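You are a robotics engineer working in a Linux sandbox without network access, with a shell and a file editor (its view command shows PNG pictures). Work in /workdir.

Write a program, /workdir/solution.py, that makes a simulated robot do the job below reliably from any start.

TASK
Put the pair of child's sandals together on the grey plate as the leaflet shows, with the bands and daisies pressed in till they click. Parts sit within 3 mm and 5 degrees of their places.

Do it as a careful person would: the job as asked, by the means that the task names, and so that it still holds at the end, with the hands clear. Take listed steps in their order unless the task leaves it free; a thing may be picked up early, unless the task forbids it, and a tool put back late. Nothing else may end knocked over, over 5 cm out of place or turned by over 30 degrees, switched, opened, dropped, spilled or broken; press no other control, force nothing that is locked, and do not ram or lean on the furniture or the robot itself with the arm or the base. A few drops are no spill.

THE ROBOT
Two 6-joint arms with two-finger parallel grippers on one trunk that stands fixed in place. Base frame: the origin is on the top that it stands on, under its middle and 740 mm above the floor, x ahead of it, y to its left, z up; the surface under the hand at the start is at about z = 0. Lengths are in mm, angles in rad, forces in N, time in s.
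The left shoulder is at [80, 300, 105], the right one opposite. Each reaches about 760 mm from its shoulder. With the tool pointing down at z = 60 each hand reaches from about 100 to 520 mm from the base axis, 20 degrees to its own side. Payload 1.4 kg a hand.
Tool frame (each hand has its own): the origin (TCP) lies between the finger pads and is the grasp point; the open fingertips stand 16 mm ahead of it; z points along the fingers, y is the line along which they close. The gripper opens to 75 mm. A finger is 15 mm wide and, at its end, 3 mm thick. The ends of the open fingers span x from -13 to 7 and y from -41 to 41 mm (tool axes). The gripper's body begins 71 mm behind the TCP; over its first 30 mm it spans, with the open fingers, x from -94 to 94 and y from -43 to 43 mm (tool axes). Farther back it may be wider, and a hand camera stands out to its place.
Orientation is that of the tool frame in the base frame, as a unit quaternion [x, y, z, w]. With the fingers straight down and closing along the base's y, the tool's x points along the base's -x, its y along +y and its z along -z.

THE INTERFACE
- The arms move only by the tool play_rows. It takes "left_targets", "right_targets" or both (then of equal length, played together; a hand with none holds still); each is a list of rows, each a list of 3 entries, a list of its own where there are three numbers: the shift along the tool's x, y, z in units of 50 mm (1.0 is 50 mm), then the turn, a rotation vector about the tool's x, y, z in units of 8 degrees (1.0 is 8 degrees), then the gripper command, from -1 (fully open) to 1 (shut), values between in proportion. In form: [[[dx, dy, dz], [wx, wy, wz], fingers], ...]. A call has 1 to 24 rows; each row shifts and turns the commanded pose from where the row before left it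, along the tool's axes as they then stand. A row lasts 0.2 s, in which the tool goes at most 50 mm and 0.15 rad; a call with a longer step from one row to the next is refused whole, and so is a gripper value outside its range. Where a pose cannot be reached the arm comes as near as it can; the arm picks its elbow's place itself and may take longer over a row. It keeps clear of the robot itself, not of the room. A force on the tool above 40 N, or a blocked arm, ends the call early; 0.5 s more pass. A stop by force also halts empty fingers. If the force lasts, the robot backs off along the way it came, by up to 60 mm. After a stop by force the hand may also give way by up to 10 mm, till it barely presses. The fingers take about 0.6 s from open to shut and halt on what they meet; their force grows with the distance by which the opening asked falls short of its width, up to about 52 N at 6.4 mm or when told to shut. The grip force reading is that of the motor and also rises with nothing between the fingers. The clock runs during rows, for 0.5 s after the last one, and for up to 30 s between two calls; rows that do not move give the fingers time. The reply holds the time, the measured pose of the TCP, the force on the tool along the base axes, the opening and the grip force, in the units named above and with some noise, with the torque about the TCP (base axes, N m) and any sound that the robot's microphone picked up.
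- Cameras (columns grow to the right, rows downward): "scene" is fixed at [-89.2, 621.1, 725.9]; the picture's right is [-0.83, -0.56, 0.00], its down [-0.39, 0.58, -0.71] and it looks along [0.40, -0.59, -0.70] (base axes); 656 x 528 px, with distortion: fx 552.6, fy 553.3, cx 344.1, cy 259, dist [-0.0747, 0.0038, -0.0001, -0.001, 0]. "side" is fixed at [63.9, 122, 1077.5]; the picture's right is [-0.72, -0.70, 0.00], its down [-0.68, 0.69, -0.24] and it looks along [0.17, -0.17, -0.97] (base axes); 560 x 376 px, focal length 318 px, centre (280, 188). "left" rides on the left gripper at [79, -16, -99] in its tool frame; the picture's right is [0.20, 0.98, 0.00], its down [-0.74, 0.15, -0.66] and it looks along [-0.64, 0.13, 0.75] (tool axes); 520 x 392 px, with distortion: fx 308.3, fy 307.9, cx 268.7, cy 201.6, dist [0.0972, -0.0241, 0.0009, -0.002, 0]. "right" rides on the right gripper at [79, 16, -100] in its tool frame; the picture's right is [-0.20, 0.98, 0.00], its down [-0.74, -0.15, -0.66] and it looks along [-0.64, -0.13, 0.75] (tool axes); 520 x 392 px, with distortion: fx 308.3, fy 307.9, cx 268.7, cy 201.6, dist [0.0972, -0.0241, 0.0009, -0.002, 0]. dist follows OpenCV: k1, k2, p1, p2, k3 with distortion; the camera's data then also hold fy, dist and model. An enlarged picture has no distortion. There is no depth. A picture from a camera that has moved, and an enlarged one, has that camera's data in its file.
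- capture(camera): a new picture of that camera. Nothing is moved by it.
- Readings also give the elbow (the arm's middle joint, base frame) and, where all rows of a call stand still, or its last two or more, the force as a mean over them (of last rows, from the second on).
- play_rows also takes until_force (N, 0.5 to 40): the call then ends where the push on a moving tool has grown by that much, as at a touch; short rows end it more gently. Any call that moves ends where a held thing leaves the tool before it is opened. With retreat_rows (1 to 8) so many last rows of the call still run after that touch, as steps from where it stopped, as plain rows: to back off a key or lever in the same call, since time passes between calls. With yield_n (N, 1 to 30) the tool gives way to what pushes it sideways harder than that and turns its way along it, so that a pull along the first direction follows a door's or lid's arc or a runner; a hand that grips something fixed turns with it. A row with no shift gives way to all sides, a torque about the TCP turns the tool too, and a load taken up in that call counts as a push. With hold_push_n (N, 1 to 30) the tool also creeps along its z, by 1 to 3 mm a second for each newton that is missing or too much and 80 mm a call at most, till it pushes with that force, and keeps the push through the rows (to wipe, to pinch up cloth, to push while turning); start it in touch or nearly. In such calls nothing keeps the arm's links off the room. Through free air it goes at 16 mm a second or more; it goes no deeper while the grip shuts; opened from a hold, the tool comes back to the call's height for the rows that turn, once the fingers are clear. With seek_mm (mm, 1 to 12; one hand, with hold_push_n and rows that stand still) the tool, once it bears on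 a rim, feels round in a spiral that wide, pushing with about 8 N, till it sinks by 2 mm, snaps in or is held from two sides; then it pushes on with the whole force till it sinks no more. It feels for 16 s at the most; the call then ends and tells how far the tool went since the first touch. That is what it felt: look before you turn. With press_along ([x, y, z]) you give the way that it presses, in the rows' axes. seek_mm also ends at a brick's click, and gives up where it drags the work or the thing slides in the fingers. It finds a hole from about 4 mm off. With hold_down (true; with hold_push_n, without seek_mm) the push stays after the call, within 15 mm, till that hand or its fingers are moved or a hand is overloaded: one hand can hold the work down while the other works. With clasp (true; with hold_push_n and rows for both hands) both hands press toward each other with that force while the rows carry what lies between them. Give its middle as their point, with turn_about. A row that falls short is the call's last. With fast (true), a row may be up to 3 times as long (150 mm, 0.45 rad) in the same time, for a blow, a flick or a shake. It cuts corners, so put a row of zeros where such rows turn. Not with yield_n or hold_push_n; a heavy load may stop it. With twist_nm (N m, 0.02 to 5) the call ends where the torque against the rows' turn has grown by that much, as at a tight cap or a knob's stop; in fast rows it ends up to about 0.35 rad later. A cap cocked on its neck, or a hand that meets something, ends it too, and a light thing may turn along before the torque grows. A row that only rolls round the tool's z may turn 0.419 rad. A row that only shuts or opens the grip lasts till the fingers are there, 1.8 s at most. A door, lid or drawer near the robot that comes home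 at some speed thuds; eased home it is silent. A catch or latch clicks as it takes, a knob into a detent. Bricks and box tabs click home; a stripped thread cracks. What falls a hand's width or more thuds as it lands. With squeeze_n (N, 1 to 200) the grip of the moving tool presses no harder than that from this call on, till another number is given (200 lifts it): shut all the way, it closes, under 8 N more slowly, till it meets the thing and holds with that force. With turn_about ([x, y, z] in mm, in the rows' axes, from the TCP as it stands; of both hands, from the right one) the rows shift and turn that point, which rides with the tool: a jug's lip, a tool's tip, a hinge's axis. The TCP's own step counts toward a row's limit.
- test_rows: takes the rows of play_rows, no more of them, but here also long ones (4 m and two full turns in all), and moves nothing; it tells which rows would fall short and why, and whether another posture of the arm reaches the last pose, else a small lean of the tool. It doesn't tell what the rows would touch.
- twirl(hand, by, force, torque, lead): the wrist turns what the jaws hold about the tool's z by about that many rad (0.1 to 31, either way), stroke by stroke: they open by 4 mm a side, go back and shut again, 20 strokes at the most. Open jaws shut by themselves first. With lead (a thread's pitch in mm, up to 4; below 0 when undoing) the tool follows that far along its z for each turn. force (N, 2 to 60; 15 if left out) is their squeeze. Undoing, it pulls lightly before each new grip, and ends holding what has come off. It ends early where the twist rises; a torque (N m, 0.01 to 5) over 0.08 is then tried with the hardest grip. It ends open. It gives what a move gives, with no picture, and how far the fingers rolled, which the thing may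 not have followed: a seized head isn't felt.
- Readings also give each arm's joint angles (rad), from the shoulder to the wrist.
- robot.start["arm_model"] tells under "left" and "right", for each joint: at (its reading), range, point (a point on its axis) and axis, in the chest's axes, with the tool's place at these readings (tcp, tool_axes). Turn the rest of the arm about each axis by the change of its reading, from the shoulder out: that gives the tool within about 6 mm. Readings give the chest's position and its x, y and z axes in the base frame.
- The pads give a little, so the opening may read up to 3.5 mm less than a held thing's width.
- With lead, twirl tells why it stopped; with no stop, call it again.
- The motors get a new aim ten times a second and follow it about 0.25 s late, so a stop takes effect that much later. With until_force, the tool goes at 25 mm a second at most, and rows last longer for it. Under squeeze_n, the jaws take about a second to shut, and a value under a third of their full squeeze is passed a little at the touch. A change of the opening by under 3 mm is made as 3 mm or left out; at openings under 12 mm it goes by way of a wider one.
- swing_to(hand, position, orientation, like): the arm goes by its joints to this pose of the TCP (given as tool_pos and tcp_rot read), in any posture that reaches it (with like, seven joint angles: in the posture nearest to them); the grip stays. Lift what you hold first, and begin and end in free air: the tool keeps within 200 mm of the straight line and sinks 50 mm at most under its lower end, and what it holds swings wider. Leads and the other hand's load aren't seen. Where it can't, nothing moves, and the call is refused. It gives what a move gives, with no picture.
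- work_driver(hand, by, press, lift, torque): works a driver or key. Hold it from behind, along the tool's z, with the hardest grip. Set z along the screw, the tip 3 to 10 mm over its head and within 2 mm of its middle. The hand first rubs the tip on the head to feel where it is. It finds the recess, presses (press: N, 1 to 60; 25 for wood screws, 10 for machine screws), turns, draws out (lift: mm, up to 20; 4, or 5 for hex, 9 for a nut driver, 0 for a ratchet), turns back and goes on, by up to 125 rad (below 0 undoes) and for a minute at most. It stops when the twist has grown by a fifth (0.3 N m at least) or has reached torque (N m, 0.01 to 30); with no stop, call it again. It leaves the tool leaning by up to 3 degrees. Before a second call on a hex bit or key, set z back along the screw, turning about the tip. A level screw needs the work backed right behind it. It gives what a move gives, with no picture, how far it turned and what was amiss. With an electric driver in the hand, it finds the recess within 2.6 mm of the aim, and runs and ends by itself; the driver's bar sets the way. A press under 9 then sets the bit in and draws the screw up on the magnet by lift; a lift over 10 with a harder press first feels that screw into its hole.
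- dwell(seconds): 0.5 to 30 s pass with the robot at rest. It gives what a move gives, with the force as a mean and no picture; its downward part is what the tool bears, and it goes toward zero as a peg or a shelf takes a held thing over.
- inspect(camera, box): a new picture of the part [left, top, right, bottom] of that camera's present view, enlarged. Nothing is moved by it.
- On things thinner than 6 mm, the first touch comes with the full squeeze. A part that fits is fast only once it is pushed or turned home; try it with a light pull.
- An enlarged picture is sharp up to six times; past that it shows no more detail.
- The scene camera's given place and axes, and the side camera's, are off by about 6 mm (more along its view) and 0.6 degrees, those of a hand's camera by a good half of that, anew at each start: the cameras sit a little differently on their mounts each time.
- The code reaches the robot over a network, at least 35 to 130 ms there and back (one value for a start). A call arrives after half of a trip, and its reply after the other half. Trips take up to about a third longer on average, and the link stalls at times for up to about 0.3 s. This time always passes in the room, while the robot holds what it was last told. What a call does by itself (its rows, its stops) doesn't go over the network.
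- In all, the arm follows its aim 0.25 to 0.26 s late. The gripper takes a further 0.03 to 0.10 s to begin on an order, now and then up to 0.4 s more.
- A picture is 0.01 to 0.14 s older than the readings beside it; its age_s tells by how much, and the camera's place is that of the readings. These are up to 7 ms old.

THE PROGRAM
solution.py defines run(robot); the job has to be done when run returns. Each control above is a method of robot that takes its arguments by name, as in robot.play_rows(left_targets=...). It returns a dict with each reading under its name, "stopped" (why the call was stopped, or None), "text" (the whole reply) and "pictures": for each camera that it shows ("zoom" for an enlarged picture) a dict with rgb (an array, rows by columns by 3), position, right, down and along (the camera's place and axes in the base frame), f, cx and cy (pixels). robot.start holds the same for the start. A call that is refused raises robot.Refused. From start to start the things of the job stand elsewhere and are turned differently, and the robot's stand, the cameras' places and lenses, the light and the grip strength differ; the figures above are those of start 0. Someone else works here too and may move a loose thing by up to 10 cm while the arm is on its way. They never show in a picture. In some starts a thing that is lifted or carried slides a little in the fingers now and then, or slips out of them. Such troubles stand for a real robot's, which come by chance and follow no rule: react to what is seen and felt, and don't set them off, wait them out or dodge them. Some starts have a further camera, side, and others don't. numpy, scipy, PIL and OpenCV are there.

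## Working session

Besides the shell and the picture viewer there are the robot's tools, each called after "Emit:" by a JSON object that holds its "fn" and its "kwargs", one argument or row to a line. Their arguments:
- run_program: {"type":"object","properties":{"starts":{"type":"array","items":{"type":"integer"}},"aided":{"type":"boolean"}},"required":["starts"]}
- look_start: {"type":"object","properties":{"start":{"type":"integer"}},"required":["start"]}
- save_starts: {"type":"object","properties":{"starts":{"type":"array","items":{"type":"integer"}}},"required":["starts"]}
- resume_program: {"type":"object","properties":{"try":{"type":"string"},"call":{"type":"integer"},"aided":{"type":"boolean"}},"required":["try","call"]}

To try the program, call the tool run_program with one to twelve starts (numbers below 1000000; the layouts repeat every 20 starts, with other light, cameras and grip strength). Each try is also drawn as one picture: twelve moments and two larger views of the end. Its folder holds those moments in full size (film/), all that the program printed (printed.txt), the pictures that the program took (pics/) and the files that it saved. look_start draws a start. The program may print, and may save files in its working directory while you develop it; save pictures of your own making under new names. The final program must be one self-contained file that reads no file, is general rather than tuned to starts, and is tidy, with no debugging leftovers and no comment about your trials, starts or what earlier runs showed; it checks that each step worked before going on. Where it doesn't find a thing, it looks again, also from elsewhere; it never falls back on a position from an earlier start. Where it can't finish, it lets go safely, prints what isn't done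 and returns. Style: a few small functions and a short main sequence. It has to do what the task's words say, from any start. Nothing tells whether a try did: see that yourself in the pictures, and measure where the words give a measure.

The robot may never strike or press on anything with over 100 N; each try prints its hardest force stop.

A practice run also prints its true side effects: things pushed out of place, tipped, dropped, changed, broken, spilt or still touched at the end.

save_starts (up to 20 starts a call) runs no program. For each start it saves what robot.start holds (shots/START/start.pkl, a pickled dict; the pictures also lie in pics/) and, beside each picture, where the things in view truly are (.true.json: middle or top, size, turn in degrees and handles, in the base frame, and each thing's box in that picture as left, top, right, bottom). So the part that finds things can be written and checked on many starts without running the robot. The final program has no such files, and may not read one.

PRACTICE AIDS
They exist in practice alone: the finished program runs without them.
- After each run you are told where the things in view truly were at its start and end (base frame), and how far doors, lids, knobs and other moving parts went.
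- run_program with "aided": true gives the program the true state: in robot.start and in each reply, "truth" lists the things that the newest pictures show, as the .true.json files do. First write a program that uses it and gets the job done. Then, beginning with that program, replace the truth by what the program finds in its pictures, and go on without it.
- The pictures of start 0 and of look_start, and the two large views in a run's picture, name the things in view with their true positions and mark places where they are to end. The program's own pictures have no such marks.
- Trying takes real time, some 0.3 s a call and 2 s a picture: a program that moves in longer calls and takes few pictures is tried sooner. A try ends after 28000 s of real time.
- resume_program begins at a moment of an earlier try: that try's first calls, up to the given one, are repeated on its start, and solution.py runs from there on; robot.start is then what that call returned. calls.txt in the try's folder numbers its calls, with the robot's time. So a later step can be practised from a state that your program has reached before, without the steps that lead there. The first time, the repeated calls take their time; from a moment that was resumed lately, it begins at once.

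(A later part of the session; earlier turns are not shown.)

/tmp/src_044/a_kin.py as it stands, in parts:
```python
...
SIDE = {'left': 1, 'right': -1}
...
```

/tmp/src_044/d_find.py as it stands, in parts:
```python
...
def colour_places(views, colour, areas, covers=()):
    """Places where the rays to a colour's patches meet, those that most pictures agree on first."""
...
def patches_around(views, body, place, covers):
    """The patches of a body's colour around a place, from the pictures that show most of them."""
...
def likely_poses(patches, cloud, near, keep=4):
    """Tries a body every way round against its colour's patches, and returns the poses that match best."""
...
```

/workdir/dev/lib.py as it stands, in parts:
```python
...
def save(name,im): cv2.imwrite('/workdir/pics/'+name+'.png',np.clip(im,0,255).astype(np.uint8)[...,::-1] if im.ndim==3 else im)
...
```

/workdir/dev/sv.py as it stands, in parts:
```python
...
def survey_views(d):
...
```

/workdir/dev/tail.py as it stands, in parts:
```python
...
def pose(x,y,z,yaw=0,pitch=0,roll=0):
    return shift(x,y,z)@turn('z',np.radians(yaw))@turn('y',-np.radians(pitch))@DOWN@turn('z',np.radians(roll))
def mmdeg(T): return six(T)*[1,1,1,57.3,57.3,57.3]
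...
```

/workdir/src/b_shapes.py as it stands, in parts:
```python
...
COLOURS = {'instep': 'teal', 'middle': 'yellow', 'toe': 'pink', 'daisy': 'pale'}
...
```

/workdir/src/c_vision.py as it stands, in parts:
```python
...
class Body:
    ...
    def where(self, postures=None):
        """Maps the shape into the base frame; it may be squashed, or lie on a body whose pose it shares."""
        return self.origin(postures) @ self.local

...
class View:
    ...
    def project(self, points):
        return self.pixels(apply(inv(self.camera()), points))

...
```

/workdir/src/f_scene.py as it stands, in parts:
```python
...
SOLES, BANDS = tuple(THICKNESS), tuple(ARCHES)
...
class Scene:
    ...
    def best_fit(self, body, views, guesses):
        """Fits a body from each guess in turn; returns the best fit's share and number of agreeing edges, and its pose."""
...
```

```bash
cd /workdir; sed -n 305,345p runs/047_start70/printed.txt | cut -c1-220; tail -8 runs/047_start70/printed.txt | cut -c1-250; cat > dev/d10.py <<'E'
from sv import *
import lib
d='/workdir/runs/'+sys.argv[1]
H,views=survey_views(d)
sc=H.scene
for k,b in sc.bodies.items(): print(k,mmdeg(b.where()).round())
for kind in BANDS:
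    pl=list(colour_places(views,COLOURS[kind],(100,3000),[sc.bodies['leaflet',None]]))
    print(kind,[p.round() for p in pl])
E
cd dev; python d10.py 047_start70; cat lib.py
```

```text
[712] press right [0.35 0.28 1.  ] 10.6 20 stopped in row 15 snap [-0.53 -1.68 -2.2   0.65 -1.3  -0.03] [-5.0, -1.4, 2.5]
[715]  refine 119 middle 0.93/135 [-0.2, -1.2, -1.0, 0.1, 0.3, 0.0] | footbed 0.89/99 [0.3, -0.9, 0.2, -0.0, 0.1, -0.2] | instep 0.77/98 
[715]    miss [ 0.1 -0.1  0.3 -0.  -0.3 -0.1] 0.3
== checkpoint 714 (10, 'toe', 'left') t=778
[715] pick toe left right [-0.   0.  21.7] 16.0 tilt 15.0 at [ 495. -359.   22.   -2.   -0.  168.] skew [0. 0. 0.] cost 0.4
[719]  refine 120 toe 0.81/111 [-0.3, 0.3, -1.9, 0.4, 1.9, -0.0]
[722]  refine 121 toe 0.72/112 [0.9, -0.5, -2.1, 0.1, -0.7, -0.4]
[724]   closing [-1.06  0.05 -1.28 -0.03  0.04 -0.12]
[726] closed in [-0.46  0.07  0.26 -0.04  0.18 -0.01] None
[728] grip right width 15.4 for 16.0 force 27.2
[731]  refine 122 toe 0.70/54 [-1.5, 0.1, -0.6, 1.4, 3.5, 2.2]
[734] way right 2
[736] way left 2
[738]  refine 123 toe 0.61/91 [1.5, 1.6, 4.0, 1.6, -1.5, -0.7] | footbed 0.92/87 [0.1, 1.5, 0.3, -0.0, -0.1, -0.1] | instep 0.89/145  | middle 0.93/202 
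[738]    miss [ 4.4 -0.3 39.8  1.2 -2.3  0.2] 5.0
[742]  refine 124 toe 0.61/96 [0.0, 0.3, -0.4, 0.5, -0.8, 0.6] | footbed 0.84/65 [0.7, 0.3, -0.2, 0.1, -0.2, 0.0] | instep 0.92/164  | middle 0.92/192 
[742]    miss [ 0.2  1.6 22.4  0.7 -1.2  0.8] 2.0
[746]  refine 125 toe 0.69/100 [-0.2, 0.6, 0.4, -0.1, -0.4, 1.1] | footbed 0.88/32 [0.0, -0.3, -0.3, 0.1, -0.0, 0.1] | instep 0.86/168  | middle 0.94/213 
[746]    miss [-2.1 -0.2 14.2 -0.3 -0.   0.8] 2.5
[750] in None None
[750]    miss [-0.7  3.  10.2  1.6  0.3 -0.4] 3.5
[752]  refine 126 toe 0.64/89 [0.1, -1.9, -0.1, -3.5, 0.9, -0.2] | footbed 0.80/32 [0.3, -0.2, -0.3, 0.0, -0.0, 0.2] | instep 0.88/184  | middle 0.93/208 
[752]    miss [-0.7  1.  10.4 -1.9  1.2 -0.9] 1.6
[756]  refine 127 toe 0.61/94 [0.1, -0.6, -0.6, -0.5, -0.1, 0.0] | footbed 0.81/47 [0.3, -0.5, 0.9, 0.0, -0.0, -0.1] | instep 0.87/161  | middle 0.90/195 
[756]    miss [-0.  -0.2 19.1 -3.   1.  -0.7] 1.0
[760]  refine 128 toe 0.70/103 [-0.1, 0.3, 0.7, -0.9, -0.8, 0.9] | footbed 0.78/29 [0.3, -0.2, 0.1, 0.0, -0.1, 0.1] | instep 0.87/160  | middle 0.93/213 
[760]    miss [ 0.7 -1.7 13.2 -2.  -0.7  0.7] 2.4
[764] in None None
[764]    miss [-1.   3.2 10.5  1.3  0.3 -0.1] 3.7
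[766]  refine 129 toe 0.61/83 [-0.0, -1.4, -0.4, -2.4, 0.8, -0.1] | footbed 0.89/48 [-0.5, 0.7, -0.5, -0.0, 0.1, 0.1] | instep 0.88/178  | middle 0.93/205 
[766]  refine 130 toe 0.69/99 [-0.0, -0.0, -0.2, -0.2, -0.2, 0.2] | footbed 0.84/43 [-0.1, -0.0, -0.2, 0.0, 0.0, 0.0] | instep 0.87/175  | middle 0.93/207 
[766]    miss [-0.5  0.2 11.3 -2.8  0.9  0.1] 0.9
[768] hand over [-3.87 29.77  6.79] 3.15 [ 300.   75.  170.  -14. -128.   89.]
[772] way right 2
[777]  refine 131 toe 0.49/57 [-0.6, 0.9, 1.0, -1.5, -0.5, 1.5]
[777]  refine 132 toe 0.62/75 [-0.2, 0.6, -0.0, -0.6, 0.2, 0.6]
[781]  refine 133 toe 0.64/80 [1.4, -0.2, -0.2, 0.6, 2.4, -1.8]
[783] closed in [ 0.34 -0.57  0.36 -0.26  0.04 -0.01] None
[785] grip left width 8.1 for 3.15 force 36.2
[790]  refine 134 toe 0.46/95 [5.1, -0.9, -3.2, -0.5, 11.0, -1.2]
[790]  refine 135 toe 0.70/144 [0.4, -1.5, 0.0, 0.9, -0.2, 0.0]
[2192] grip left width 8.4 for 3.15 force 32.9
[2197]  refine 379 toe 0.47/88 [2.3, 1.9, -4.9, 4.1, 10.2, 5.3]
[2197]  refine 380 toe 0.70/135 [-0.2, -1.1, -0.1, 0.1, -0.1, 0.2]
[2197] put down [ 305.  104.   31. -149.  -61.  -79.]
[2202] way left 3
Stopped: the left toe could not be set in: it would not go home. Not done: left toe, right toe, left daisy, right daisy
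.                                                                                                                                                                                                                                                         
clicks 4 troubles 0 errors 0 heard []
('cork', 'left') [320. 208.  16.   0.   0.   1.]
('footbed', 'left') [319. 308.  16.  -0.   0.   0.]
('footbed', 'right') [ 322. -462.   16.   -0.   -0.    3.]
('cork', 'right') [ 317. -362.   16.    0.    0.    3.]
('plate', None) [328. -73.   8.   0.   0.   0.]
('leaflet', None) [544. -60.   4.   0.   0.   2.]
('board', 'left') [320. 208.  16.   0.   0.   1.]
('board', 'right') [ 317. -362.   16.    0.    0.    3.]
('tread', 'left') [272.  56.  14.   3.   4.  42.]
('tread', 'right') [ 268. -237.   14.    2.  -20. -178.]
('instep', 'left') [480. 357.  14. -60. -80. -46.]
('instep', 'right') [ 535. -463.    9.  123.   -9.  122.]
('middle', 'left') [498. 105.  22.  -0.  -0.   0.]
('middle', 'right') [ 489. -249.   22.   -0.    0.    3.]
('toe', 'left') [ 495. -359.   22.   -2.   -0.  168.]
('toe', 'right') [ 486. -354. -984.    0.    0.    3.]
('daisy', 'left') [459.  95.  13.   0.  -2.   1.]
('daisy', 'right') [ 451. -298.   16.   10.   43.   50.]
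instep [array([473., 387.,   8.]), array([ 565., -469.,   10.])]
middle [array([508., 108.,  26.]), array([ 496., -247.,   31.]), array([ 488., -216.,   25.]), array([508.,  82.,  20.])]
toe [array([526., 222.,  33.]), array([ 500., -360.,   29.]), array([488., 625.,  32.]), array([ 480., -323.,   47.])]
import glob,pickle,sys,time
for _f in sorted(glob.glob('/workdir/src/[a-y]_*.py'))+['/workdir/dev/tail.py']: exec(compile(open(_f).read(),_f,'exec'))
def save(name,im): cv2.imwrite('/workdir/pics/'+name+'.png',np.clip(im,0,255).astype(np.uint8)[...,::-1] if im.ndim==3 else im)
def load_old(run):
    L=pickle.load(open(f'/workdir/runs/{run}/log.pkl','rb'))
    st=L[-1]['start']
    arms={h:Arm(h,inv(links(h,np.array(st['arm_model'][h]['at'])[[0,1,3,4,5,6]])[-1])@camera_pose(st['pictures'][h])) for h in SIDE}
    views=[];last=None
    for l in L:
        if l['tag']=='start': continue
        c=l['cam']
        if last is None or last['r']['clock']!=l['r']['clock'] or last['cam']!=c:
            P={h:Posture(arms[h],angles_read(l['r'],h),l['r'][h+'_grip_width']) for h in SIDE}
        v=View(l['pic'],c,P);v.tag=l['tag'];v.truth=l.get('truth');views.append(v);last=l
    return arms,views,st
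def rectify(view,F,xr,yr,res):
    x,y=np.meshgrid(np.arange(*xr,res),np.arange(yr[1],yr[0],-res))
    uv=view.project(apply(F,np.stack([x,y,0*x],-1))).astype(np.float32)
    return cv2.remap(view.rgb,uv[...,0],uv[...,1],cv2.INTER_CUBIC),sample(view.clear(margin=4),uv)
def grid(im,xr,yr,res,step=10):
    im=np.clip(im,0,255).astype(np.uint8)
    for x in range(int(np.ceil(xr[0]/step))*step,int(xr[1]),step):
        u=int(round((x-xr[0])/res)); im[:,u]=im[:,u]*.6+np.array([255,60,60])*.4; cv2.putText(im,str(x),(u+1,10),0,.35,(255,255,0),1)
    for y in range(int(np.ceil((yr[0]+.01)/step))*step,int(yr[1]),step):
        v=int(round((yr[1]-y)/res)); im[v]=im[v]*.6+np.array([255,60,60])*.4; cv2.putText(im,str(y),(1,v-1),0,.35,(255,255,0),1)
    return im
```

Emit:
{"fn": "look_start", "kwargs": {
  "start": 70
}}

```text
clock: 0.0
left_tool_pos: [399.4, 296.3, 120.4]
left_tcp_rot: [-0.003, 1.0, -0.004, 0.004]
left_ft_force: [0.4, -0.9, 0.1]
left_ft_torque: [0.01, -0.01, -0.01]
left_grip_width: 75.0
left_grip_force: 0.2
left_joint angles: [0.005, 0.429, 0.0, 1.318, 1.388, 1.562, 0.012]
left_elbow: [189.9, 299.1, 344.9]
right_tool_pos: [399.6, -296.9, 130.7]
right_tcp_rot: [0.005, 1.0, 0.003, 0.004]
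right_ft_force: [-0.1, 0.6, -0.4]
right_ft_torque: [-0.01, 0.0, 0.01]
right_grip_width: 75.0
right_grip_force: 0.0
right_joint angles: [0.003, 0.435, 0.0, 1.271, 1.429, 1.564, 0.014]
right_elbow: [190.9, -298.8, 344.1]
chest position: [0.1, -0.1, 104.8]
chest axes: [[1.0, 0.0, 0.0], [0.0, 1.0, 0.0], [0.0, 0.0, 1.0]]
pictures: runs/048_start70/pics/000_scene.png, runs/048_start70/pics/000_right.png, runs/048_start70/pics/000_left.png, runs/048_start70/pics/000_side.png
```

View /workdir/runs/048_start70/pics/000_scene.png

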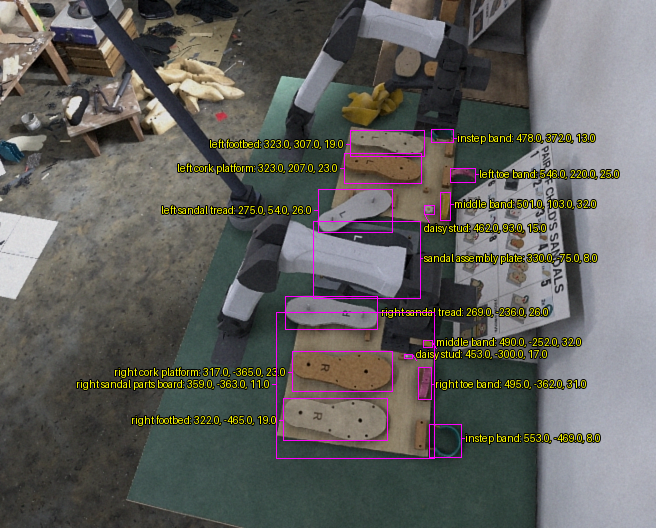

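```bash
cd /workdir; cat > dev/d10.py <<'E'
from sv import *
import lib
d='/workdir/runs/'+sys.argv[1]
H,views=survey_views(d)
sc=H.scene
kind=sys.argv[2]
pl=list(colour_places(views,COLOURS[kind],(100,3000),[sc.bodies['leaflet',None]]))
for s in SIDE: sc.bodies[kind,s].pose.T[2,3]=-1000
ims=[]
for p in pl:
    print(p.round())
    for s in SIDE:
        b=sc.bodies[kind,s]
        patches=patches_around(views,b,p,[])
        if not patches: continue
        poses=likely_poses(patches,b.shape.coloured.cloud,p)
        for T in poses:
            f=sc.best_fit(b,views,[T])
            print('  ',s,'%.2f/%d'%f[:2],mmdeg(f[2]).round())
    row=[]
    for pa in patches:
        u,v=pa.view.project(p).astype(int)
        im=cv2.getRectSubPix(pa.view.rgb.astype(np.float32),(100,100),(float(u),float(v)))
        row.append(cv2.resize(im,None,fx=3,fy=3,interpolation=cv2.INTER_CUBIC))
    row+=[np.zeros((300,300,3))]*(4-len(row))
    ims.append(np.hstack(row))
save('m',np.vstack(ims))
E
cd dev; python d10.py 047_start70 toe
```

```text
[526. 222.  33.]
   left 0.30/396 [ 525.  221.   53. -137.  113.   -3.]
   left 0.33/406 [ 523.  222.   54. -109. -134.   10.]
   left 0.26/373 [539. 221.  28.  63. -53. -87.]
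   left 0.31/401 [525. 220.  54. 113. 134.  14.]
   right 0.27/390 [539. 220.  30. -54. -47.  78.]
   right 0.28/392 [539. 221.  28.  55. -60. -74.]
   right 0.30/384 [525. 222.  54. 129. 121.   4.]
   right 0.47/606 [538. 224.  17.   2.   0. 103.]
[ 500. -360.   29.]
   left 0.70/708 [ 497. -359.   21.    1.   -2.  -12.]
   left 0.70/700 [ 497. -359.   21.    0.    0.  167.]
   left 0.70/689 [ 497. -359.   21.   -0.    2.  168.]
   left 0.71/702 [ 497. -359.   21.   -0.   -1.  168.]
   right 0.77/785 [ 497. -359.   21.    1.   -0. -178.]
   right 0.77/759 [ 497. -359.   21.   -1.    0.    2.]
   right 0.78/769 [ 497. -359.   21.    0.   -1.    3.]
   right 0.77/775 [ 497. -359.   21.    1.   -2. -178.]
[488. 625.  32.]
   left 0.21/59 [483. 643.  44. 156.   3.  33.]
   left 0.22/65 [482. 641.  46. 156.   5.  32.]
   left 0.26/79 [484. 643.  44. 158.   1.  25.]
   left 0.19/55 [480. 643.  39. 155.  -3.  48.]
   right 0.25/77 [484. 643.  45. 158. -19.  29.]
   right 0.24/67 [482. 642.  45. 153. -13.  49.]
   right 0.19/53 [482. 643.  43. 154. -12.  45.]
   right 0.22/70 [483. 640.  47. 151. -21.  29.]
[ 480. -323.   47.]
   left 0.68/681 [ 497. -359.   21.   -3.   -2.  -13.]
   left 0.60/611 [ 498. -358.   21.   -8.   -2.  -13.]
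   left 0.60/597 [ 498. -357.   21.   -7.   19.  166.]
   left 0.71/701 [ 497. -359.   21.   -2.    2.  167.]
   right 0.65/668 [ 498. -358.   21.    3.  -11. -178.]
   right 0.74/743 [ 497. -359.   21.   -2.   -1.    2.]
   right 0.67/666 [ 498. -358.   21.    3.  -10. -178.]
   right 0.69/689 [ 497. -358.   21.    3.   -7. -178.]
```

View /workdir/pics/m.png

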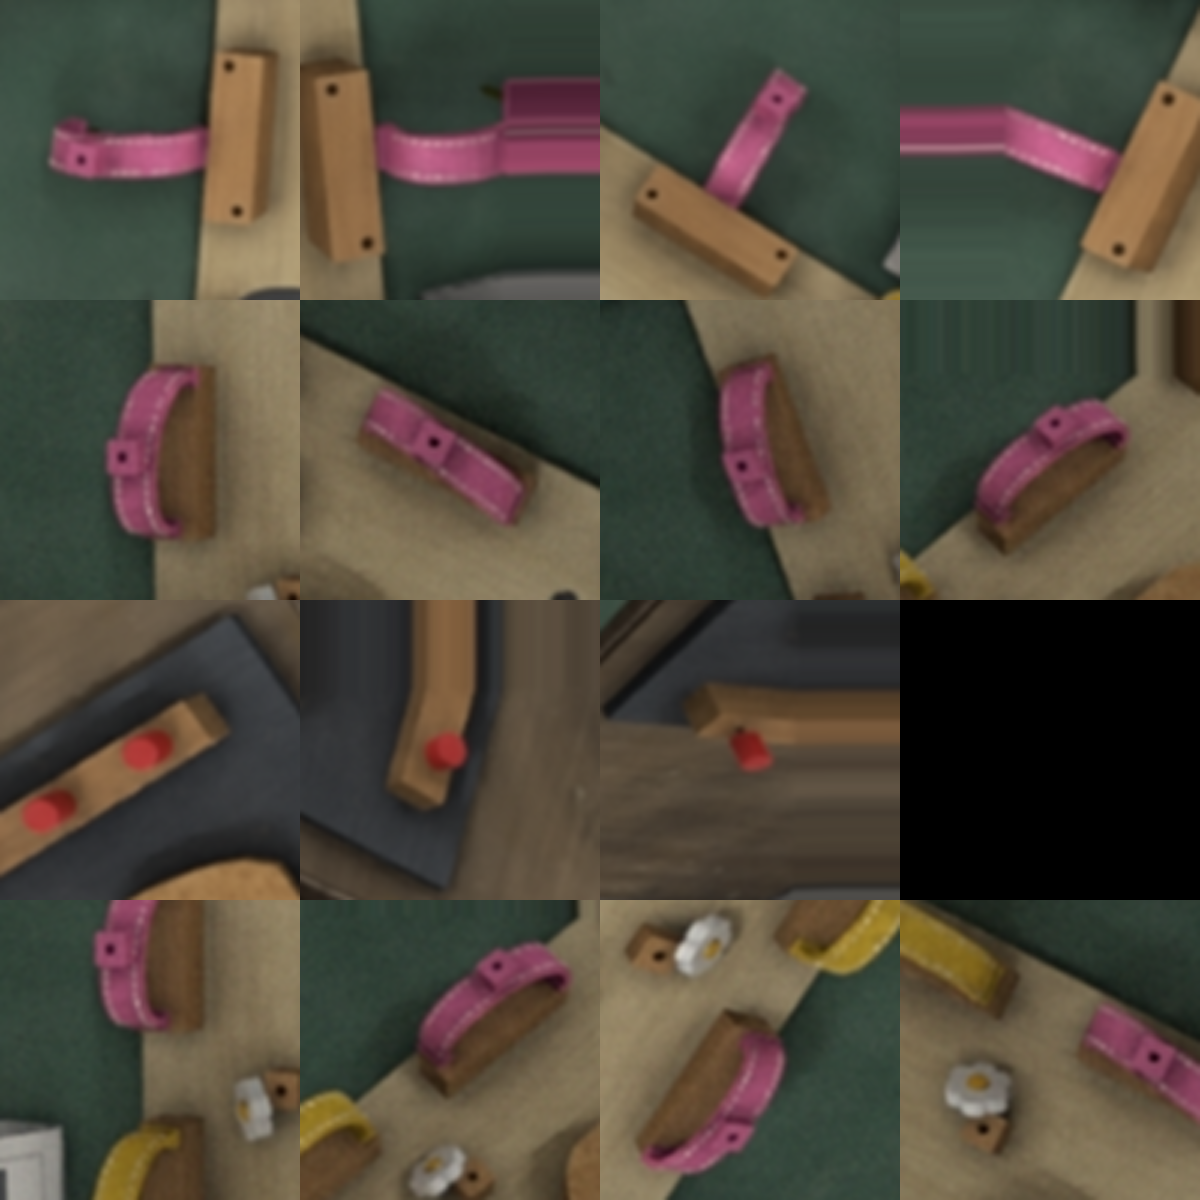

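```bash
cd /workdir; cat src/c_vision.py
```

```text
# ---------------------------------------------------------------- estimates

class Offsets:
    """Six estimated numbers that are expected to be near a given value."""

    def __init__(self, spread, expected=0.):
        self.spread, self.expected = np.ones(6) * spread, np.ones(6) * expected
        self.value = self.expected.copy()

    def error(self):
        return self.value - self.expected

    def step(self, change):
        self.value = self.value + change


class Pose:
    """An estimated pose that is expected to stay near where it was set."""

    def __init__(self, T, spread):
        self.set(T, spread)

    def set(self, T, spread):
        self.T, self.expected, self.spread = T, T, np.array(spread, float)

    def error(self):
        return six(inv(self.expected) @ self.T)

    def step(self, change):
        self.T = self.T @ nudge(change)


def spread(mm, degrees):
    return np.r_[np.ones(3) * mm, np.ones(3) * degrees * DEGREE]


FREE, LEVEL = spread(50, 40), spread((50, 50, .2), (.1, .1, 40))
PLAY = (.002, .001, .001, .002, .003, .003)


class Arm:
    """What the pictures have shown of how an arm truly stands for its readings."""

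    def __init__(self, side, mount):
        self.side, self.given_mount, self.foot = side, mount, shift(60, 300 * SIDE[side])
        self.stand = Pose(self.foot @ nudge((0, 0, 0, .003 * SIDE[side], -.012, 0)), (9, 3, 1.5, .003, .004, 1e-6))
        self.offsets = Offsets((.008, .008, .01, .03, .028, .04), (-.005, .002, .005, 0, 0, 0))
        self.sag = Offsets((1e-6, .001, .002, .008, .008, 1e-6), (0, .0005, .001, .007, .017, 0))
        self.mount = Pose(mount, (2.5, 2.5, 5, .006, .006, .005))

    def unknowns(self):
        return [self.stand, self.offsets, self.sag, self.mount]

    def bend(self, q):
        return self.offsets.value + self.sag.value * weight_torques(self.side, q)

    def base(self):
        return self.stand.T @ inv(self.foot)

    def angles(self, T):
        return inverse(self.side, inv(self.base()) @ T)

    def limbs(self, angles):
        """The centres of balls that hold the arm up to the wrist."""
        frames = links(self.side, angles)
        return np.concatenate([apply(self.base() @ frames[k], centres) for k, centres in LIMBS], -2)

    def slack(self, angles):
        return slack(angles - self.offsets.value)


class Posture:
    """An arm at one moment."""

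    def __init__(self, arm, q, opening, before=None):
        self.arm, self.q, self.opening = arm, q, opening
        self.load, self.joints = weight_torques(arm.side, q), joint_twists(arm.side, q)
        self.play = Offsets(PLAY, before.play.value * np.exp(-length(q - before.q) / .5) if before else 0.)

    def angles(self):
        return self.q + self.arm.offsets.value + self.arm.sag.value * self.load + self.play.value

    def tool(self):
        return self.arm.base() @ links(self.arm.side, self.angles())[-1]

    def effects(self):
        return [(self.play, self.joints), (self.arm.offsets, self.joints), (self.arm.sag, self.joints * self.load),
                (self.arm.stand, twists(self.arm.stand.T))]


class Body:
    """A thing and its pose: in the base frame, or in the frame of the tool that holds it."""

    def __init__(self, kind, side, shape, T, sure=FREE):
        self.kind, self.side, self.shape, self.pose = kind, side, shape, Pose(T, sure)
        self.holder, self.grasp, self.local = None, None, np.eye(4)

    def origin(self, postures=None):
        return postures[self.holder].tool() @ self.pose.T if self.holder else self.pose.T

    def where(self, postures=None):
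        """Maps the shape into the base frame; it may be squashed, or lie on a body whose pose it shares."""
        return self.origin(postures) @ self.local

    def effects(self, postures):
        carried = postures[self.holder].effects() if self.holder else []
        return [(self.pose, twists(self.origin(postures)))] + carried


# ---------------------------------------------------------------- pictures

def camera_pose(picture):
    axes = np.c_[picture['right'], picture['down'], picture['along']]
    return frame(Rotation.from_matrix(axes).as_matrix(), picture['position'])


def sample(image, uv):
    uv = uv.astype(np.float32)
    flat = uv.reshape(-1, uv.shape[-2], 2)
    values = cv2.remap(image, flat[..., 0], flat[..., 1], cv2.INTER_LINEAR, borderMode=cv2.BORDER_CONSTANT)
    return values.reshape(uv.shape[:-1] + image.shape[2:])


def disc(radius):
    return cv2.getStructuringElement(cv2.MORPH_ELLIPSE, (2 * int(np.ceil(radius)) + 1,) * 2)


def grow(mask, pixels):
    return cv2.dilate(mask, disc(pixels))


def ramp(value, low, high):
    return np.clip((value - low) / (high - low), 0, 1)


def colour_map(rgb, name):
    """A picture in which things of the named colour stand out."""
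    r, g, b = np.moveaxis(np.log(rgb + 10), -1, 0)
    maps = {'white': lambda: 2 * b, 'bright': lambda: r + g, 'dark': lambda: -r - g,
            'pale': lambda: ramp(-np.hypot(r - g, g - b - .02), -.24, -.06) * ramp(g, 4.3, 4.7),
            'plain': lambda: ramp(-np.hypot(r - g, g - b - .02), -.28, -.06) * ramp(g, 3.5, 4.7),
            'grey': lambda: ramp(r + b - 2 * g, -.3, -.05),
            'teal': lambda: ramp(b - r, .2, .7),
            'yellow': lambda: ramp(g - b - 1.5 * abs(r - g - .12), .3, .8),
            'golden': lambda: ramp(g - b - 1.5 * abs(r - g - .12), .1, .7),
            'pink': lambda: ramp(r - g + 1.2 * (b - g), .15, .7)}
    return maps[name]().astype(np.float32)


def nearer_part(corners, depth):
    """What is left of a convex piece when all beyond a depth is cut off."""
    near = corners[corners[:, 2] <= depth]
    ways = corners[corners[:, 2] > depth][:, None] - near
    return np.vstack([near, *(near + ways * (depth - near[:, 2:]) / ways[..., 2:])])


class View:
    """A picture of a hand's camera, freed of distortion, with the postures of the arms at that time."""

    def __init__(self, picture, side, postures, balance=1.):
        self.side, self.postures, self.arm = side, postures, postures[side].arm
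        self.focal = np.array([picture['f'], picture.get('fy', picture['f'])])
        self.centre = np.array([picture['cx'], picture['cy']]) - .5
        self.rgb = picture['rgb'].astype(np.float32) * np.float32(balance)
        self.size = self.rgb.shape[1::-1]
        self.blind = np.zeros(self.rgb.shape[:2], np.uint8)
        if 'dist' in picture:
            K = np.c_[np.r_[np.diag(self.focal), [[0, 0]]], np.r_[self.centre, 1]]
            maps = cv2.initUndistortRectifyMap(K, np.array(picture['dist'], float), None, K, self.size, cv2.CV_32FC1)
            self.rgb = cv2.remap(self.rgb, *maps, cv2.INTER_CUBIC, borderMode=cv2.BORDER_REPLICATE).clip(0)
            self.blind = cv2.remap(self.blind, *maps, cv2.INTER_NEAREST, borderValue=1)
        self.blind[[0, -1]] = self.blind[:, [0, -1]] = 1
        self.maps, self.off_paper = {}, 1

    def camera(self):
        return self.postures[self.side].tool() @ self.arm.mount.T

    def effects(self):
        return self.postures[self.side].effects() + [(self.arm.mount, twists(self.camera()))]

    def relative(self, body):
        return inv(self.camera()) @ body.where(self.postures)

    def pixels(self, points):
        """The pixels of points given in the camera's frame."""
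        return points[..., :2] / np.maximum(points[..., 2:], 10) * self.focal + self.centre

    def project(self, points):
        return self.pixels(apply(inv(self.camera()), points))

    def rays(self, uv):
        local = np.concatenate([(uv - self.centre) / self.focal, np.ones(uv.shape[:-1] + (1,))], -1)
        return unit(local) @ self.camera()[:3, :3].T

    def on_level(self, uv, z):
        eye, rays = self.camera()[:3, 3], self.rays(uv)
        return eye + rays * ((z - eye[2]) / np.minimum(rays[..., 2], -1e-3))[..., None]

    def map(self, name):
        if name not in self.maps:
            level = colour_map(cv2.GaussianBlur(self.rgb, (0, 0), .7), name)
            if name in ('teal', 'yellow', 'pink'):
                level = cv2.morphologyEx(level, cv2.MORPH_CLOSE, disc(self.focal[0] / 220))
            self.maps[name] = level
        return self.maps[name]

    def draw(self, shape, T, mask=None):
        """The mask of a shape whose pose in the camera's frame is T."""
        mask = np.zeros_like(self.blind) if mask is None else mask
        points = apply(T, shape.corners)
        corners = np.round(self.pixels(points) * 16).astype(np.int32)
        facing = ((shape.normals @ T[:3, :3].T) * points[shape.ends - 1]).sum(1) < 0
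        for i in np.flatnonzero(facing):
            cv2.fillPoly(mask, [corners[shape.ends[i] - len(shape.faces[i]):shape.ends[i]]], 1, shift=4)
        return mask

    def grippers(self, depth=np.inf):
        """The mask of the arms, and of the grippers as far as they are nearer than a depth."""
        mask = np.zeros_like(self.blind)
        for posture in self.postures.values():
            T = inv(self.camera()) @ posture.tool()
            pieces = gripper_pieces(posture.arm.side, posture.opening)[:7 if posture.arm is self.arm else None]
            balls = [centre + at_height(circle(LIMB - 8), 0) for centre in apply(inv(self.camera()), posture.arm.limbs(posture.q))]
            for points in [nearer_part(apply(T, piece), depth) for piece in pieces] + balls:
                if len(points) and points[:, 2].min() > 20:
                    cv2.fillConvexPoly(mask, cv2.convexHull(np.round(self.pixels(points)).astype(np.int32)), 1)
        return mask

    def clear(self, covers=(), margin=1.5, depth=np.inf):
        """The pixels that neither a gripper nor one of the covering bodies hides."""
        mask = self.grippers(depth)
        for body in covers:
            if self.sees(body):
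                self.draw(body.shape, self.relative(body), mask)
        return 1 - (grow(mask, margin * self.focal[0] / 140) | grow(self.blind, 3))

    def sees(self, body):
        centre = apply(self.relative(body), body.shape.centre)
        reach = 1.5 * body.shape.radius * self.focal[0] / max(centre[2], 10)
        return centre[2] > 20 and (abs(self.pixels(centre) - np.divide(self.size, 2)) < np.divide(self.size, 2) + reach).all()


# ---------------------------------------------------------------- measuring and fitting

class Sighting:
    """Points of a body, each with a line in a picture on which it was seen to lie."""

    def __init__(self, view, body, found, expected, tolerance):
        self.view, self.body, self.expected, self.tolerance = view, body, expected, tolerance
        self.points, self.uv, self.normals, self.weights = [np.concatenate(part) for part in zip(*found)]

    def misses(self):
        uv = self.view.pixels(apply(self.view.relative(self.body), self.points))
        return ((uv - self.uv) * self.normals).sum(1)

    def agreement(self):
        return self.weights[abs(self.misses()) < 1.5 * self.tolerance].sum()

    def equations(self, lenience):
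        """The normal equations for a twist of the body; a blur that swells its outline evenly is let pass."""
        C, tolerance = self.view.camera(), self.tolerance * lenience
        world = apply(self.body.where(self.view.postures), self.points)
        local = apply(inv(C), world)
        misses = ((self.view.pixels(local) - self.uv) * self.normals).sum(1)
        slope = self.normals * self.view.focal / local[:, 2:]
        slope = np.c_[slope, -(slope * local[:, :2]).sum(1) / local[:, 2]] @ C[:3, :3].T
        J = np.c_[slope, np.cross(world, slope)]
        weights = self.weights / (1 + (misses / tolerance) ** 2) ** 2 / tolerance ** 2
        swell = weights * (self.weights == 1)
        pull = J.T @ swell / (swell.sum() + (2 / self.tolerance) ** 2)
        return J.T @ (J * weights[:, None]) - np.outer(pull, J.T @ swell), J.T @ (misses * weights) - pull * (misses @ swell)


NOTHING = (np.zeros((0, 3)), np.zeros((0, 2)), np.zeros((0, 2)), np.zeros(0))


def find_rim(view, shape, T, colour, rim, clear, reach):
    """Looks across each visible edge for the step out of the body's colour."""
    points, clear = apply(T, rim[:, 0]), clear & view.off_paper if colour in ('white', 'plain') else clear
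    tangent, outward, first, second, twin = np.moveaxis(rim[:, 1:] @ T[:3, :3].T, 1, 0)
    front = [(normal * points).sum(1) < 0 for normal in (first, second)]
    uv = view.pixels(points)
    normals = unit(view.pixels(points + .1 * tangent) - uv)[:, ::-1] * (1, -1)
    normals *= np.sign((normals * (view.pixels(points + .1 * outward) - uv)).sum(1))[:, None]
    keep = (front[0] != front[1]) & (points[:, 2] > 20) & (sample(clear, uv) > 0)
    apart = abs((normals * (view.pixels(points + twin) - uv)).sum(1)) * ((outward * points).sum(1) < 0)
    keep &= (apart < reach / 3) | (apart > 2.4 * reach)
    if colour == 'golden':
        keep &= T[:3, 2] @ unit(T[:3, 3]) * np.sign(rim[:, 0, 2] - 1) < -.3
    elif rim[:, 4].any():
        keep &= sample(view.draw(getattr(shape, 'coloured', shape), T), uv + 2 * normals) == 0
    if not keep.any():
        return NOTHING, 0
    uv, normals = uv[keep], normals[keep]
    steps = np.arange(-reach - 3, reach + 3.1, .5)
    lines = uv[:, None] + steps[:, None] * normals[:, None]
    level = sample(view.map(colour), lines)
    change = length(gaussian_filter1d(sample(view.rgb, lines), 1.5, axis=1, order=1))
    score = np.clip(np.roll(level, 4, 1) - np.roll(level, -4, 1), 0, .7) * (sample(clear, lines) > 0)
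    score *= (change >= np.roll(change, 1, 1)) & (change >= np.roll(change, -1, 1)) & (abs(steps) <= reach)
    best = (score * change ** .5 / (1 + (steps / reach) ** 2)).argmax(1)
    i = np.arange(len(uv))
    before, peak, after = [change[i, (best + k) % len(steps)] for k in (-1, 0, 1)]
    offset = steps[best] + .25 * np.clip((after - before) / np.maximum(2 * peak - before - after, 1e-6), -1, 1)
    good = score[i, best] > .12
    return (rim[keep, 0][good], (uv + offset[:, None] * normals)[good], normals[good], np.ones(good.sum())), len(uv)


def find_holes(view, shape, T, clear, reach):
    """Finds the middle of each visible hole from its dark disc and then from its rim."""
    found, expected = [NOTHING], 0
    rays, radii = at_height(circle(1, 24), 0), np.arange(-1.6, 1.61, .1)
    for *place, radius in shape.holes:
        local = apply(T, place)
        if T[:3, 2] @ unit(local) > -.25 or not sample(clear, view.pixels(apply(T, place + radius * rays))).all():
            continue
        expected += 16
        middle, wide = np.array(place), min(reach * local[2] / view.focal[0], 12)
        grid = np.arange(-wide - 2 * radius, wide + 2 * radius, .5)
        patch = middle + np.stack(np.broadcast_arrays(grid[None], grid[:, None], 0), -1)
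        dark = sample(view.map('dark'), view.pixels(apply(T, patch)))
        blob = cv2.GaussianBlur(dark, (0, 0), 1.2 * radius) - cv2.GaussianBlur(dark, (0, 0), 3 * radius)
        middle = patch.reshape(-1, 3)[(blob * (length(patch - middle) <= wide + .5)).argmax()]
        for _ in range(3):
            lines = middle + rays[:, None] * (radius + radii)[:, None]
            light = sample(view.rgb, view.pixels(apply(T, lines))).mean(-1)
            rise = gaussian_filter1d(light, 2, axis=1, order=1)
            weights = np.maximum(rise - .6 * rise.max(1, keepdims=True), 0) + 1e-9
            offsets = weights @ radii / weights.sum(1)
            move = 2 * offsets @ rays / len(rays)
            middle = middle + move
        round_enough = (offsets - rays @ move).std() < .3 and abs(offsets.mean()) < .6
        if round_enough and np.median(light[:, 0] / light[:, -1].clip(1)) < .85:
            found.append((np.array([place] * 2), view.pixels(apply(T, [middle] * 2)), np.eye(2), np.full(2, 8.)))
    return found, expected


def measure(view, body, clear, reach):
    """Looks for a body's holes and edges within so many mm of where they are expected."""
    T = view.relative(body)
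    reach = max(reach * view.focal[0] / max(apply(T, body.shape.centre)[2], 60), 2.5)
    found, expected = find_holes(view, body.shape, T, clear, reach)
    for colour, rim in body.shape.rims:
        edges, count = find_rim(view, body.shape, T, colour, rim, clear, reach)
        found.append(edges)
        expected += count
    return Sighting(view, body, found, expected, reach / 3)


def solve(sightings, unknowns, lenience=1., rounds=2):
    """Changes the unknowns so that the bodies' points fall where they were seen."""
    index = {id(unknown): slice(6 * i, 6 * i + 6) for i, unknown in enumerate(unknowns)}
    stiffness = np.concatenate([unknown.spread for unknown in unknowns]) ** -2
    for _ in range(rounds):
        H, g = np.diag(stiffness), stiffness * np.concatenate([unknown.error() for unknown in unknowns])
        for sighting in sightings:
            effect = np.zeros((6, len(g)))
            for sign, effects in ((1, sighting.body.effects(sighting.view.postures)), (-1, sighting.view.effects())):
                for unknown, twist in effects:
                    if id(unknown) in index:
                        effect[:, index[id(unknown)]] += sign * twist
            curvature, gradient = sighting.equations(lenience)
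            H += effect.T @ curvature @ effect
            g += effect.T @ gradient
        for unknown, change in zip(unknowns, np.linalg.solve(H, -g).reshape(-1, 6)):
            unknown.step(change)


def plays(views):
    return list({id(p.play): p.play for view in views for p in view.postures.values()}.values())


def track(watched, unknowns, reaches):
    """Measures bodies in the clear parts of pictures and fits in turn, each time nearer to the expected edges."""
    sightings = []
    for reach in reaches:
        sightings = [measure(view, body, clear, reach) for view, body, clear in watched]
        solve(sightings, unknowns)
    return sightings


def support(sightings, body):
    """The share of a body's expected edges that were found in place (one half if none are in sight), and their number."""
    own = [s for s in sightings if s.body is body]
    agreeing = sum(s.agreement() for s in own)
    return (agreeing + 3) / (sum(s.expected for s in own) + 6), agreeing
```

```bash
cd /workdir; cat src/j_hands.py src/h_room.py
```

```text
# ---------------------------------------------------------------- moves and looks that mind the whole table

PARKED = np.array([-.5, -.3, 1.9, 1.4, 1.57, 0])
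STEADY, LYING, HELD = spread((3, 3, .8), (.3, .3, 1.5)), spread(4, 4), spread(2.5, 3)
AROUND = np.vstack([np.eye(3), -np.eye(3)])
SLIPS = [nudge(slip) for slip in np.vstack([np.eye(6), -np.eye(6), 2 * np.eye(6)[4], -2 * np.eye(6)[4]]) * spread(7, 14)]


class Hands:
    """The two hands, with what they hold and what they have to keep clear of."""

    def __init__(self, rig, scene):
        self.rig, self.scene = rig, scene

    def load(self, side):
        return next((body for body in self.scene.others() if body.holder == side), None)

    def pose_of(self, body):
        return body.origin(self.rig.postures)

    def eye(self, side):
        return (self.rig.tool(side) @ self.rig.arms[side].mount.T)[:3, 3]

    def arm_at(self, side, T, load=None):
        return Balls(arm_balls(self.rig.arms[side], self.rig.arms[side].angles(T), self.rig.opening(side), load))

    def obstacles(self, side):
        away = other(side)
        return [Relief(self.scene.others()), self.arm_at(away, self.rig.tool(away), self.load(away))]

    def go(self, side, T, step=15):
        stopped = self.rig.go(side, T, step)
        if stopped:
            raise Trouble(stopped)

    def lift(self, side, height):
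        """Raises a hand straight up, and by the shoulder alone where that is out of reach."""
        T = shift(z=height) @ self.rig.tool(side)
        stopped = self.rig.go(side, T, 8)
        if stopped == OUT_OF_REACH:
            stopped = self.rig.swing(side, [self.rig.postures[side].angles() - (0, (T - self.rig.tool(side))[2, 3] / 450, 0, 0, 0, 0)])
        if stopped:
            raise Trouble(stopped)

    def try_travel(self, side, angles, obstacles):
        """Moves an arm to joint angles if there is a free way; tells whether there was one."""
        posture = self.rig.postures[side]
        way = free_way(posture.arm, posture.angles(), angles, obstacles, posture.opening, self.load(side))
        stopped = way and self.rig.swing(side, way)
        dbg_way(side, way)  #D
        if stopped:
            raise Trouble(stopped)
        return bool(way)

    def travel(self, side, angles):
        if length(angles - self.rig.postures[side].angles()) > .06 and not self.try_travel(side, angles, self.obstacles(side)):
            self.lift(side, 25)
            if not self.try_travel(side, angles, self.obstacles(side)):
                raise Trouble('there is no free way')

    def bring(self, side, T):
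        self.travel(side, self.rig.arms[side].angles(T))

    def observe(self, side, points, distances, other_eyes, screens=(), avoided=()):
        """Brings a hand's camera to where it sees the points; tells whether there is such a place."""
        posture, obstacles, leaflet = self.rig.postures[side], self.obstacles(side), self.scene.bodies['leaflet', None]
        backdrop = Balls([(apply(leaflet.pose.T, leaflet.shape.cloud), 6)])
        if posture.opening < 70:
            self.rig.set_fingers(side, 75)
        for farther in (1, 1.25, 1.6):
            places = vantage(posture.arm, posture.angles(), points, [*obstacles, *screens, *avoided],
                             [obstacles[0], *screens], backdrop, np.multiply(distances, farther), other_eyes)
            if any(self.try_travel(side, angles, obstacles) for angles in itertools.islice(places, 4)):
                return True
        return False

    def pictures(self, sides, body, margin):
        points = apply(self.pose_of(body), some(body.shape.cloud, 100))
        return [self.rig.look(side, (points[:, None] + margin * AROUND).reshape(-1, 3)) for side in sides]

    def refine(self, views, body, beneath, sure):
        """Fits a body and the work beneath it to pictures; returns the share and the number of its edges that agree."""
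        unknowns = [one.pose for one in [body, *beneath[:1]]]
        for pose, certainty in zip(unknowns, (sure, STEADY)):
            pose.set(pose.T, certainty)
        dbg_record(self, views, body, beneath, sure)  #D
        before = [one.origin(views[0].postures) for one in [body, *beneath]]  #D
        sightings = track(self.scene.watch(views, [body, *beneath]), unknowns + plays(views), (6, 4, 2.5, 1.5, 1))
        dbg_refine(views, [body, *beneath], before, sightings)  #D
        return support(sightings, body)

    def look_at(self, body, sides, beneath=(), sure=HELD):
        """Corrects a body's pose from new pictures, also where it has slid a little."""
        views, expected = self.pictures(sides, body, 25 if beneath else 12), body.pose.T
        share, count = self.refine(views, body, beneath, sure)
        if share < .7:
            pivot = inv(expected) @ shift(z=10) if body.holder else shift(*body.shape.centre)
            new_share, new_count, T = self.scene.best_fit(body, views, expected @ pivot @ SLIPS @ inv(pivot))
            if new_share > max(share + .1, .6) and new_count > count:
                body.pose.T = T
                share, count = self.refine(views, body, beneath, sure)
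        if share < .45:
            body.pose.T = expected
            raise Trouble('it is not where it should be')

    def is_turned_over(self, daisy, side):
        """Whether a near look shows that a daisy lies the other way up; its pose is then corrected."""
        views = self.pictures([side], daisy, 12)
        (share, _, _), (other_share, _, T) = [self.scene.best_fit(daisy, views, [daisy.pose.T @ way]) for way in (np.eye(4), TURNED_OVER)]
        if other_share < max(share + .13, .7):
            return False
        daisy.pose.T = T
        return True

    def let_go(self, side, opening):
        """Opens the fingers and draws them back."""
        body = self.load(side)
        if body:
            body.pose, body.holder, body.local = Pose(self.pose_of(body), HELD), None, np.eye(4)
        self.rig.set_fingers(side, opening)
        self.rig.go(side, self.rig.tool(side) @ shift(z=-STAND_OFF))

    def take(self, side, body, grasps, i, cameras, skew=np.eye(4)):
        """Comes to a grasp in stages, with a look before each, and shuts the fingers."""
        rig, width, outside = self.rig, grasps.widths[i], self.rig.tool(side)
        try:
            for sure, short, step in ((LYING, 16, 12), (HELD, 0, 9)):
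                self.look_at(body, cameras, sure=sure)
                aim = self.pose_of(body) @ grasps.poses[i] @ skew @ shift(z=-short)
                stopped = rig.go(side, aim, step, until_force=12)
            for _ in range(2):
                if not stopped and body.kind not in SOLES and length((aim - rig.tool(side))[:3, 3]) > 1.3:
                    dbg('  closing', werr(rig.tool(side), aim))  #D
                    stopped = rig.go(side, aim, until_force=8)
            dbg('closed in', werr(rig.tool(side), aim), rig.reply['stopped'])  #D
            rig.set_fingers(side, 0, squeeze_n=12 if body.kind in SOLES else 30)
            dbg('grip', side, 'width', rig.opening(side), 'for', width, 'force', rig.reply[side + '_grip_force'])  #D
            if not self.feels(side, width, 2 if body.holder and width > BAND_WALL else 8):
                raise Trouble('the fingers missed it')
        except Trouble:
            rig.set_fingers(side, grasps.openings[i])
            rig.go(side, outside)
            raise
        body.holder, body.grasp, body.pose = side, i, Pose(inv(grasps.poses[i]), HELD)
        if body.kind == 'tread':
            squash = np.clip(rig.opening(side) / (width + 1), .85, 1)
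            body.local = grasps.poses[i] @ np.diag([1, squash, 1, 1]) @ body.pose.T

    def feels(self, side, width, excess=8):
        return max(width - 12, .4 * width) < self.rig.opening(side) < width + excess

    def park(self, *sides):
        for side in sides:
            self.travel(side, PARKED)

    def search(self, body):
        """Looks for a body around where it was, and then all over the table."""
        place, views, eyes = np.r_[body.pose.T[:2, 3], 20], [], []
        unknown = Balls([(place + at_height(circle(60, 8), 0), 60)])
        for side in sorted(SIDE, key=lambda side: -SIDE[side] * place[1]):
            self.park(other(side))
            for _ in range(3):
                if self.observe(side, place + at_height(circle(100), 20), (250, 350), eyes, avoided=[unknown]):
                    views.append(self.rig.look(side))
                    eyes.append(self.eye(side))
            if views and self.scene.find(body, views):
                return
        self.park(*SIDE)
        if not self.scene.find(body, look_round(self.rig)):
            raise Trouble('it is nowhere to be seen')


# ---------------------------------------------------------------- keeping clear

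FINE, COARSE = 1, 5
SWEEP = (560, 560, 480, 330, 260, 170)


@functools.cache
def gripper_skin(side, opening):
    """Points on a gripper: close together on the fingertips, wide apart on the rest."""
    def skin(pieces, spacing):
        faces = [piece[corners] for piece in pieces for corners in ConvexHull(piece).simplices]
        return thin_out(np.vstack([fill(face, spacing) for face in faces]), spacing)

    pieces = gripper_pieces(side, opening)
    tips, rest = skin([pieces[0], pieces[3]], 2.5), skin(pieces[1:3] + pieces[4:], 8)
    return np.vstack([tips, rest[rest[:, 2] > -14]]), rest[rest[:, 2] <= -14]


def gripper_balls(side, T, opening):
    return list(zip([apply(T, points) for points in gripper_skin(side, int(opening + .9))], (FINE, COARSE)))


def arm_balls(arm, angles, opening, load=None):
    """An arm and what it holds as groups of balls: their centres and their radius."""
    tool = arm.base() @ links(arm.side, angles)[-1]
    carried = [(apply(tool @ load.pose.T, some(load.shape.cloud, 400)), COARSE)] if load else []
    return gripper_balls(arm.side, tool, opening) + [(arm.limbs(angles), LIMB)] + carried


def folded(side, angles):
    """Whether the hand's camera comes too near its own forearm."""
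    frames = links(side, angles)
    return length(apply(frames[2], LIMBS[1][1]) - apply(frames[-1], [(88, -16 * SIDE[side], -110)])).min(-1) < 75


class Balls:
    """Groups of balls that stand still."""

    def __init__(self, groups):
        self.trees = [(cKDTree(centres), radius) for centres, radius in groups]

    def hits(self, points, radius):
        hit = np.zeros(points.shape[:-1], bool)
        for tree, own in self.trees:
            reach = radius + own + 2
            near = ((points > tree.mins - reach) & (points < tree.maxes + reach)).all(-1)
            hit[near] |= tree.query(points[near], distance_upper_bound=reach)[0] < reach
        return hit


class Relief:
    """How high things stand over the table, for each square mm."""
    CORNER, SIZE = np.array([-250, -850]), np.array([1100, 1700])

    def __init__(self, bodies):
        clouds = [apply(body.where(), body.shape.cloud) for body in bodies if not body.holder]
        wall = along(np.array([165, -900, 700]), np.array([165, 900, 700]), 1)
        clouds += [apply(body.pose.T, wall) for body in bodies if body.kind == 'leaflet']
        clouds += [at_height(circle(55, 200) + (x, y), top) for x, y, top in ((0, 0, 900), (60, 300, 140), (60, -300, 140))]
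        points, heights = np.vstack(clouds), np.zeros(self.SIZE, np.float32)
        np.maximum.at(heights, self.cells(points), points[:, 2])
        self.widened = {0: cv2.morphologyEx(heights, cv2.MORPH_CLOSE, np.ones((6, 6), np.uint8)[1:, 1:])}

    def cells(self, points):
        return tuple(np.clip(points[..., k] - self.CORNER[k], 0, self.SIZE[k] - 1).astype(int) for k in (0, 1))

    def under(self, points, radius):
        if radius not in self.widened:
            self.widened[radius] = cv2.dilate(self.widened[0], np.ones((2 * radius + 1,) * 2, np.uint8))
        return self.widened[radius][self.cells(points)]

    def hits(self, points, radius):
        return points[..., 2] < self.under(points, radius) + radius - FINE


def clear_of(obstacles, groups, extra=0):
    """For each of many postures, whether its balls touch none of the obstacles."""
    clear = np.ones(len(groups[0][0]), bool)
    for obstacle, (centres, radius) in itertools.product(obstacles, groups):
        clear[clear] = ~obstacle.hits(centres[clear], radius + extra).any(-1)
    return clear


def free_way(arm, start, end, obstacles, opening, load):
    """Joint angles that lead from start to end, with the more room to spare the farther they are from both; or None."""
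    def free(steps):
        away = np.minimum(length((steps - start) * SWEEP), length((steps - end) * SWEEP))
        clear = (away < 50) | ~folded(arm.side, steps) & (arm.slack(steps) > .03)
        for beyond, extra in ((110, 9), (60, 4), (15, 0)):
            i = np.flatnonzero(clear & (away > beyond))
            clear[i], away[i] = clear_of(obstacles, arm_balls(arm, steps[i], opening, load), extra), 0
        return clear

    random, ends = np.random.default_rng(0), np.array([start, end])
    raised = np.vstack([ends + by * np.array([0, -1, .5, 0, 0, 0]) for by in (.1, .2, .45)])
    stops = np.vstack([raised, inverse(arm.side, links(arm.side, ends)[-1] @ shift(z=-30)), REST,
                       np.tile(raised, (4, 1)) + random.normal(0, .15, (24, 6)), raised.mean(0) + random.normal(0, .4, (40, 6))])
    stops = stops[arm.slack(stops) > .03]
    stops, checked = np.vstack([ends, stops[free(stops)]]), set()
    costs = length((stops[:, None] - stops) * SWEEP) + 60
    for _ in range(250):
        way, towards = [0], dijkstra(costs, indices=1, return_predecessors=True)[1]
        while way[-1] > 1 or len(way) == 1:
            way.append(towards[way[-1]])
        if way[-1] < 0:
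            return None
        for a, b in zip(way, way[1:]):
            steps = np.linspace(stops[a], stops[b], int(costs[a, b] / 12))
            if (a, b) not in checked and not (free(steps[::4]).all() and free(steps).all()):
                costs[a, b] = costs[b, a] = np.inf
                break
            checked.add((a, b))
        else:
            return list(stops[way[1:]])
    return None


def vantage(arm, now, points, obstacles, screens, backdrop, distances, other_eyes):
    """Free joint angles from which a hand's camera sees the points past the screens.

    The best come first: those that look from another side than the other eyes, and not against the backdrop."""
    random, n, middle = np.random.default_rng(0), 4000, points.mean(0)
    distance, tilt = random.uniform(*distances, n), np.arccos(random.uniform(.3, 1, n))
    cameras = (shift(*middle) @ turn('z', random.uniform(0, 2 * np.pi, n)) @ turn('y', np.pi - tilt)
               @ turn('z', random.uniform(0, 2 * np.pi, n)) @ shift(z=-distance) @ turn('x', random.uniform(-.35, 0, n)))
    angles = arm.angles(cameras @ inv(arm.mount.T))
    keep = np.flatnonzero((arm.slack(angles) > .08) & ~folded(arm.side, angles))[:600]
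    cameras, angles, eyes = cameras[keep], angles[keep], cameras[keep, :3, 3]
    u, v, depth = np.moveaxis(apply(inv(cameras), points), -1, 0)
    seen = (abs(u) < .75 * depth) & (v > -.58 * depth) & (v < .25 * depth) & ((v < -.12 * depth) | (abs(u) < .2 * depth))
    lines = points[:, None] + unit(eyes[:, None] - points)[:, :, None] * np.arange(12, 170, 6.)[:, None]
    for screen in screens:
        seen &= ~screen.hits(lines, 0).any(-1)
    limbs = arm.limbs(angles)[:, None] - eyes[:, None, None]
    rays = unit(points - eyes[:, None])[:, :, None]
    seen &= ((length(np.cross(limbs, rays)) > LIMB) | ((limbs * rays).sum(-1) < 0)).all(-1)
    grazing = 2.5 * ramp(unit(eyes - middle)[:, 2], .65, .3)
    alike = sum(ramp(unit(eyes - middle) @ unit(eye - middle), .4, 1) for eye in other_eyes)
    seen_well = seen & ~backdrop.hits(points[:, None] + rays * np.arange(20, 400, 10.)[:, None], 0).any(-1)
    cost = 3 * (1 - seen_well.mean(1)) + 1.5 * alike + grazing + length(eyes - middle) / 300 + .05 * length(angles - now)
    for room, i in itertools.product((22, 13), np.argsort(cost)):
        if seen[i].mean() > .3 and clear_of(obstacles, arm_balls(arm, angles[i:i + 1], 75), room)[0]:
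            yield angles[i]
```

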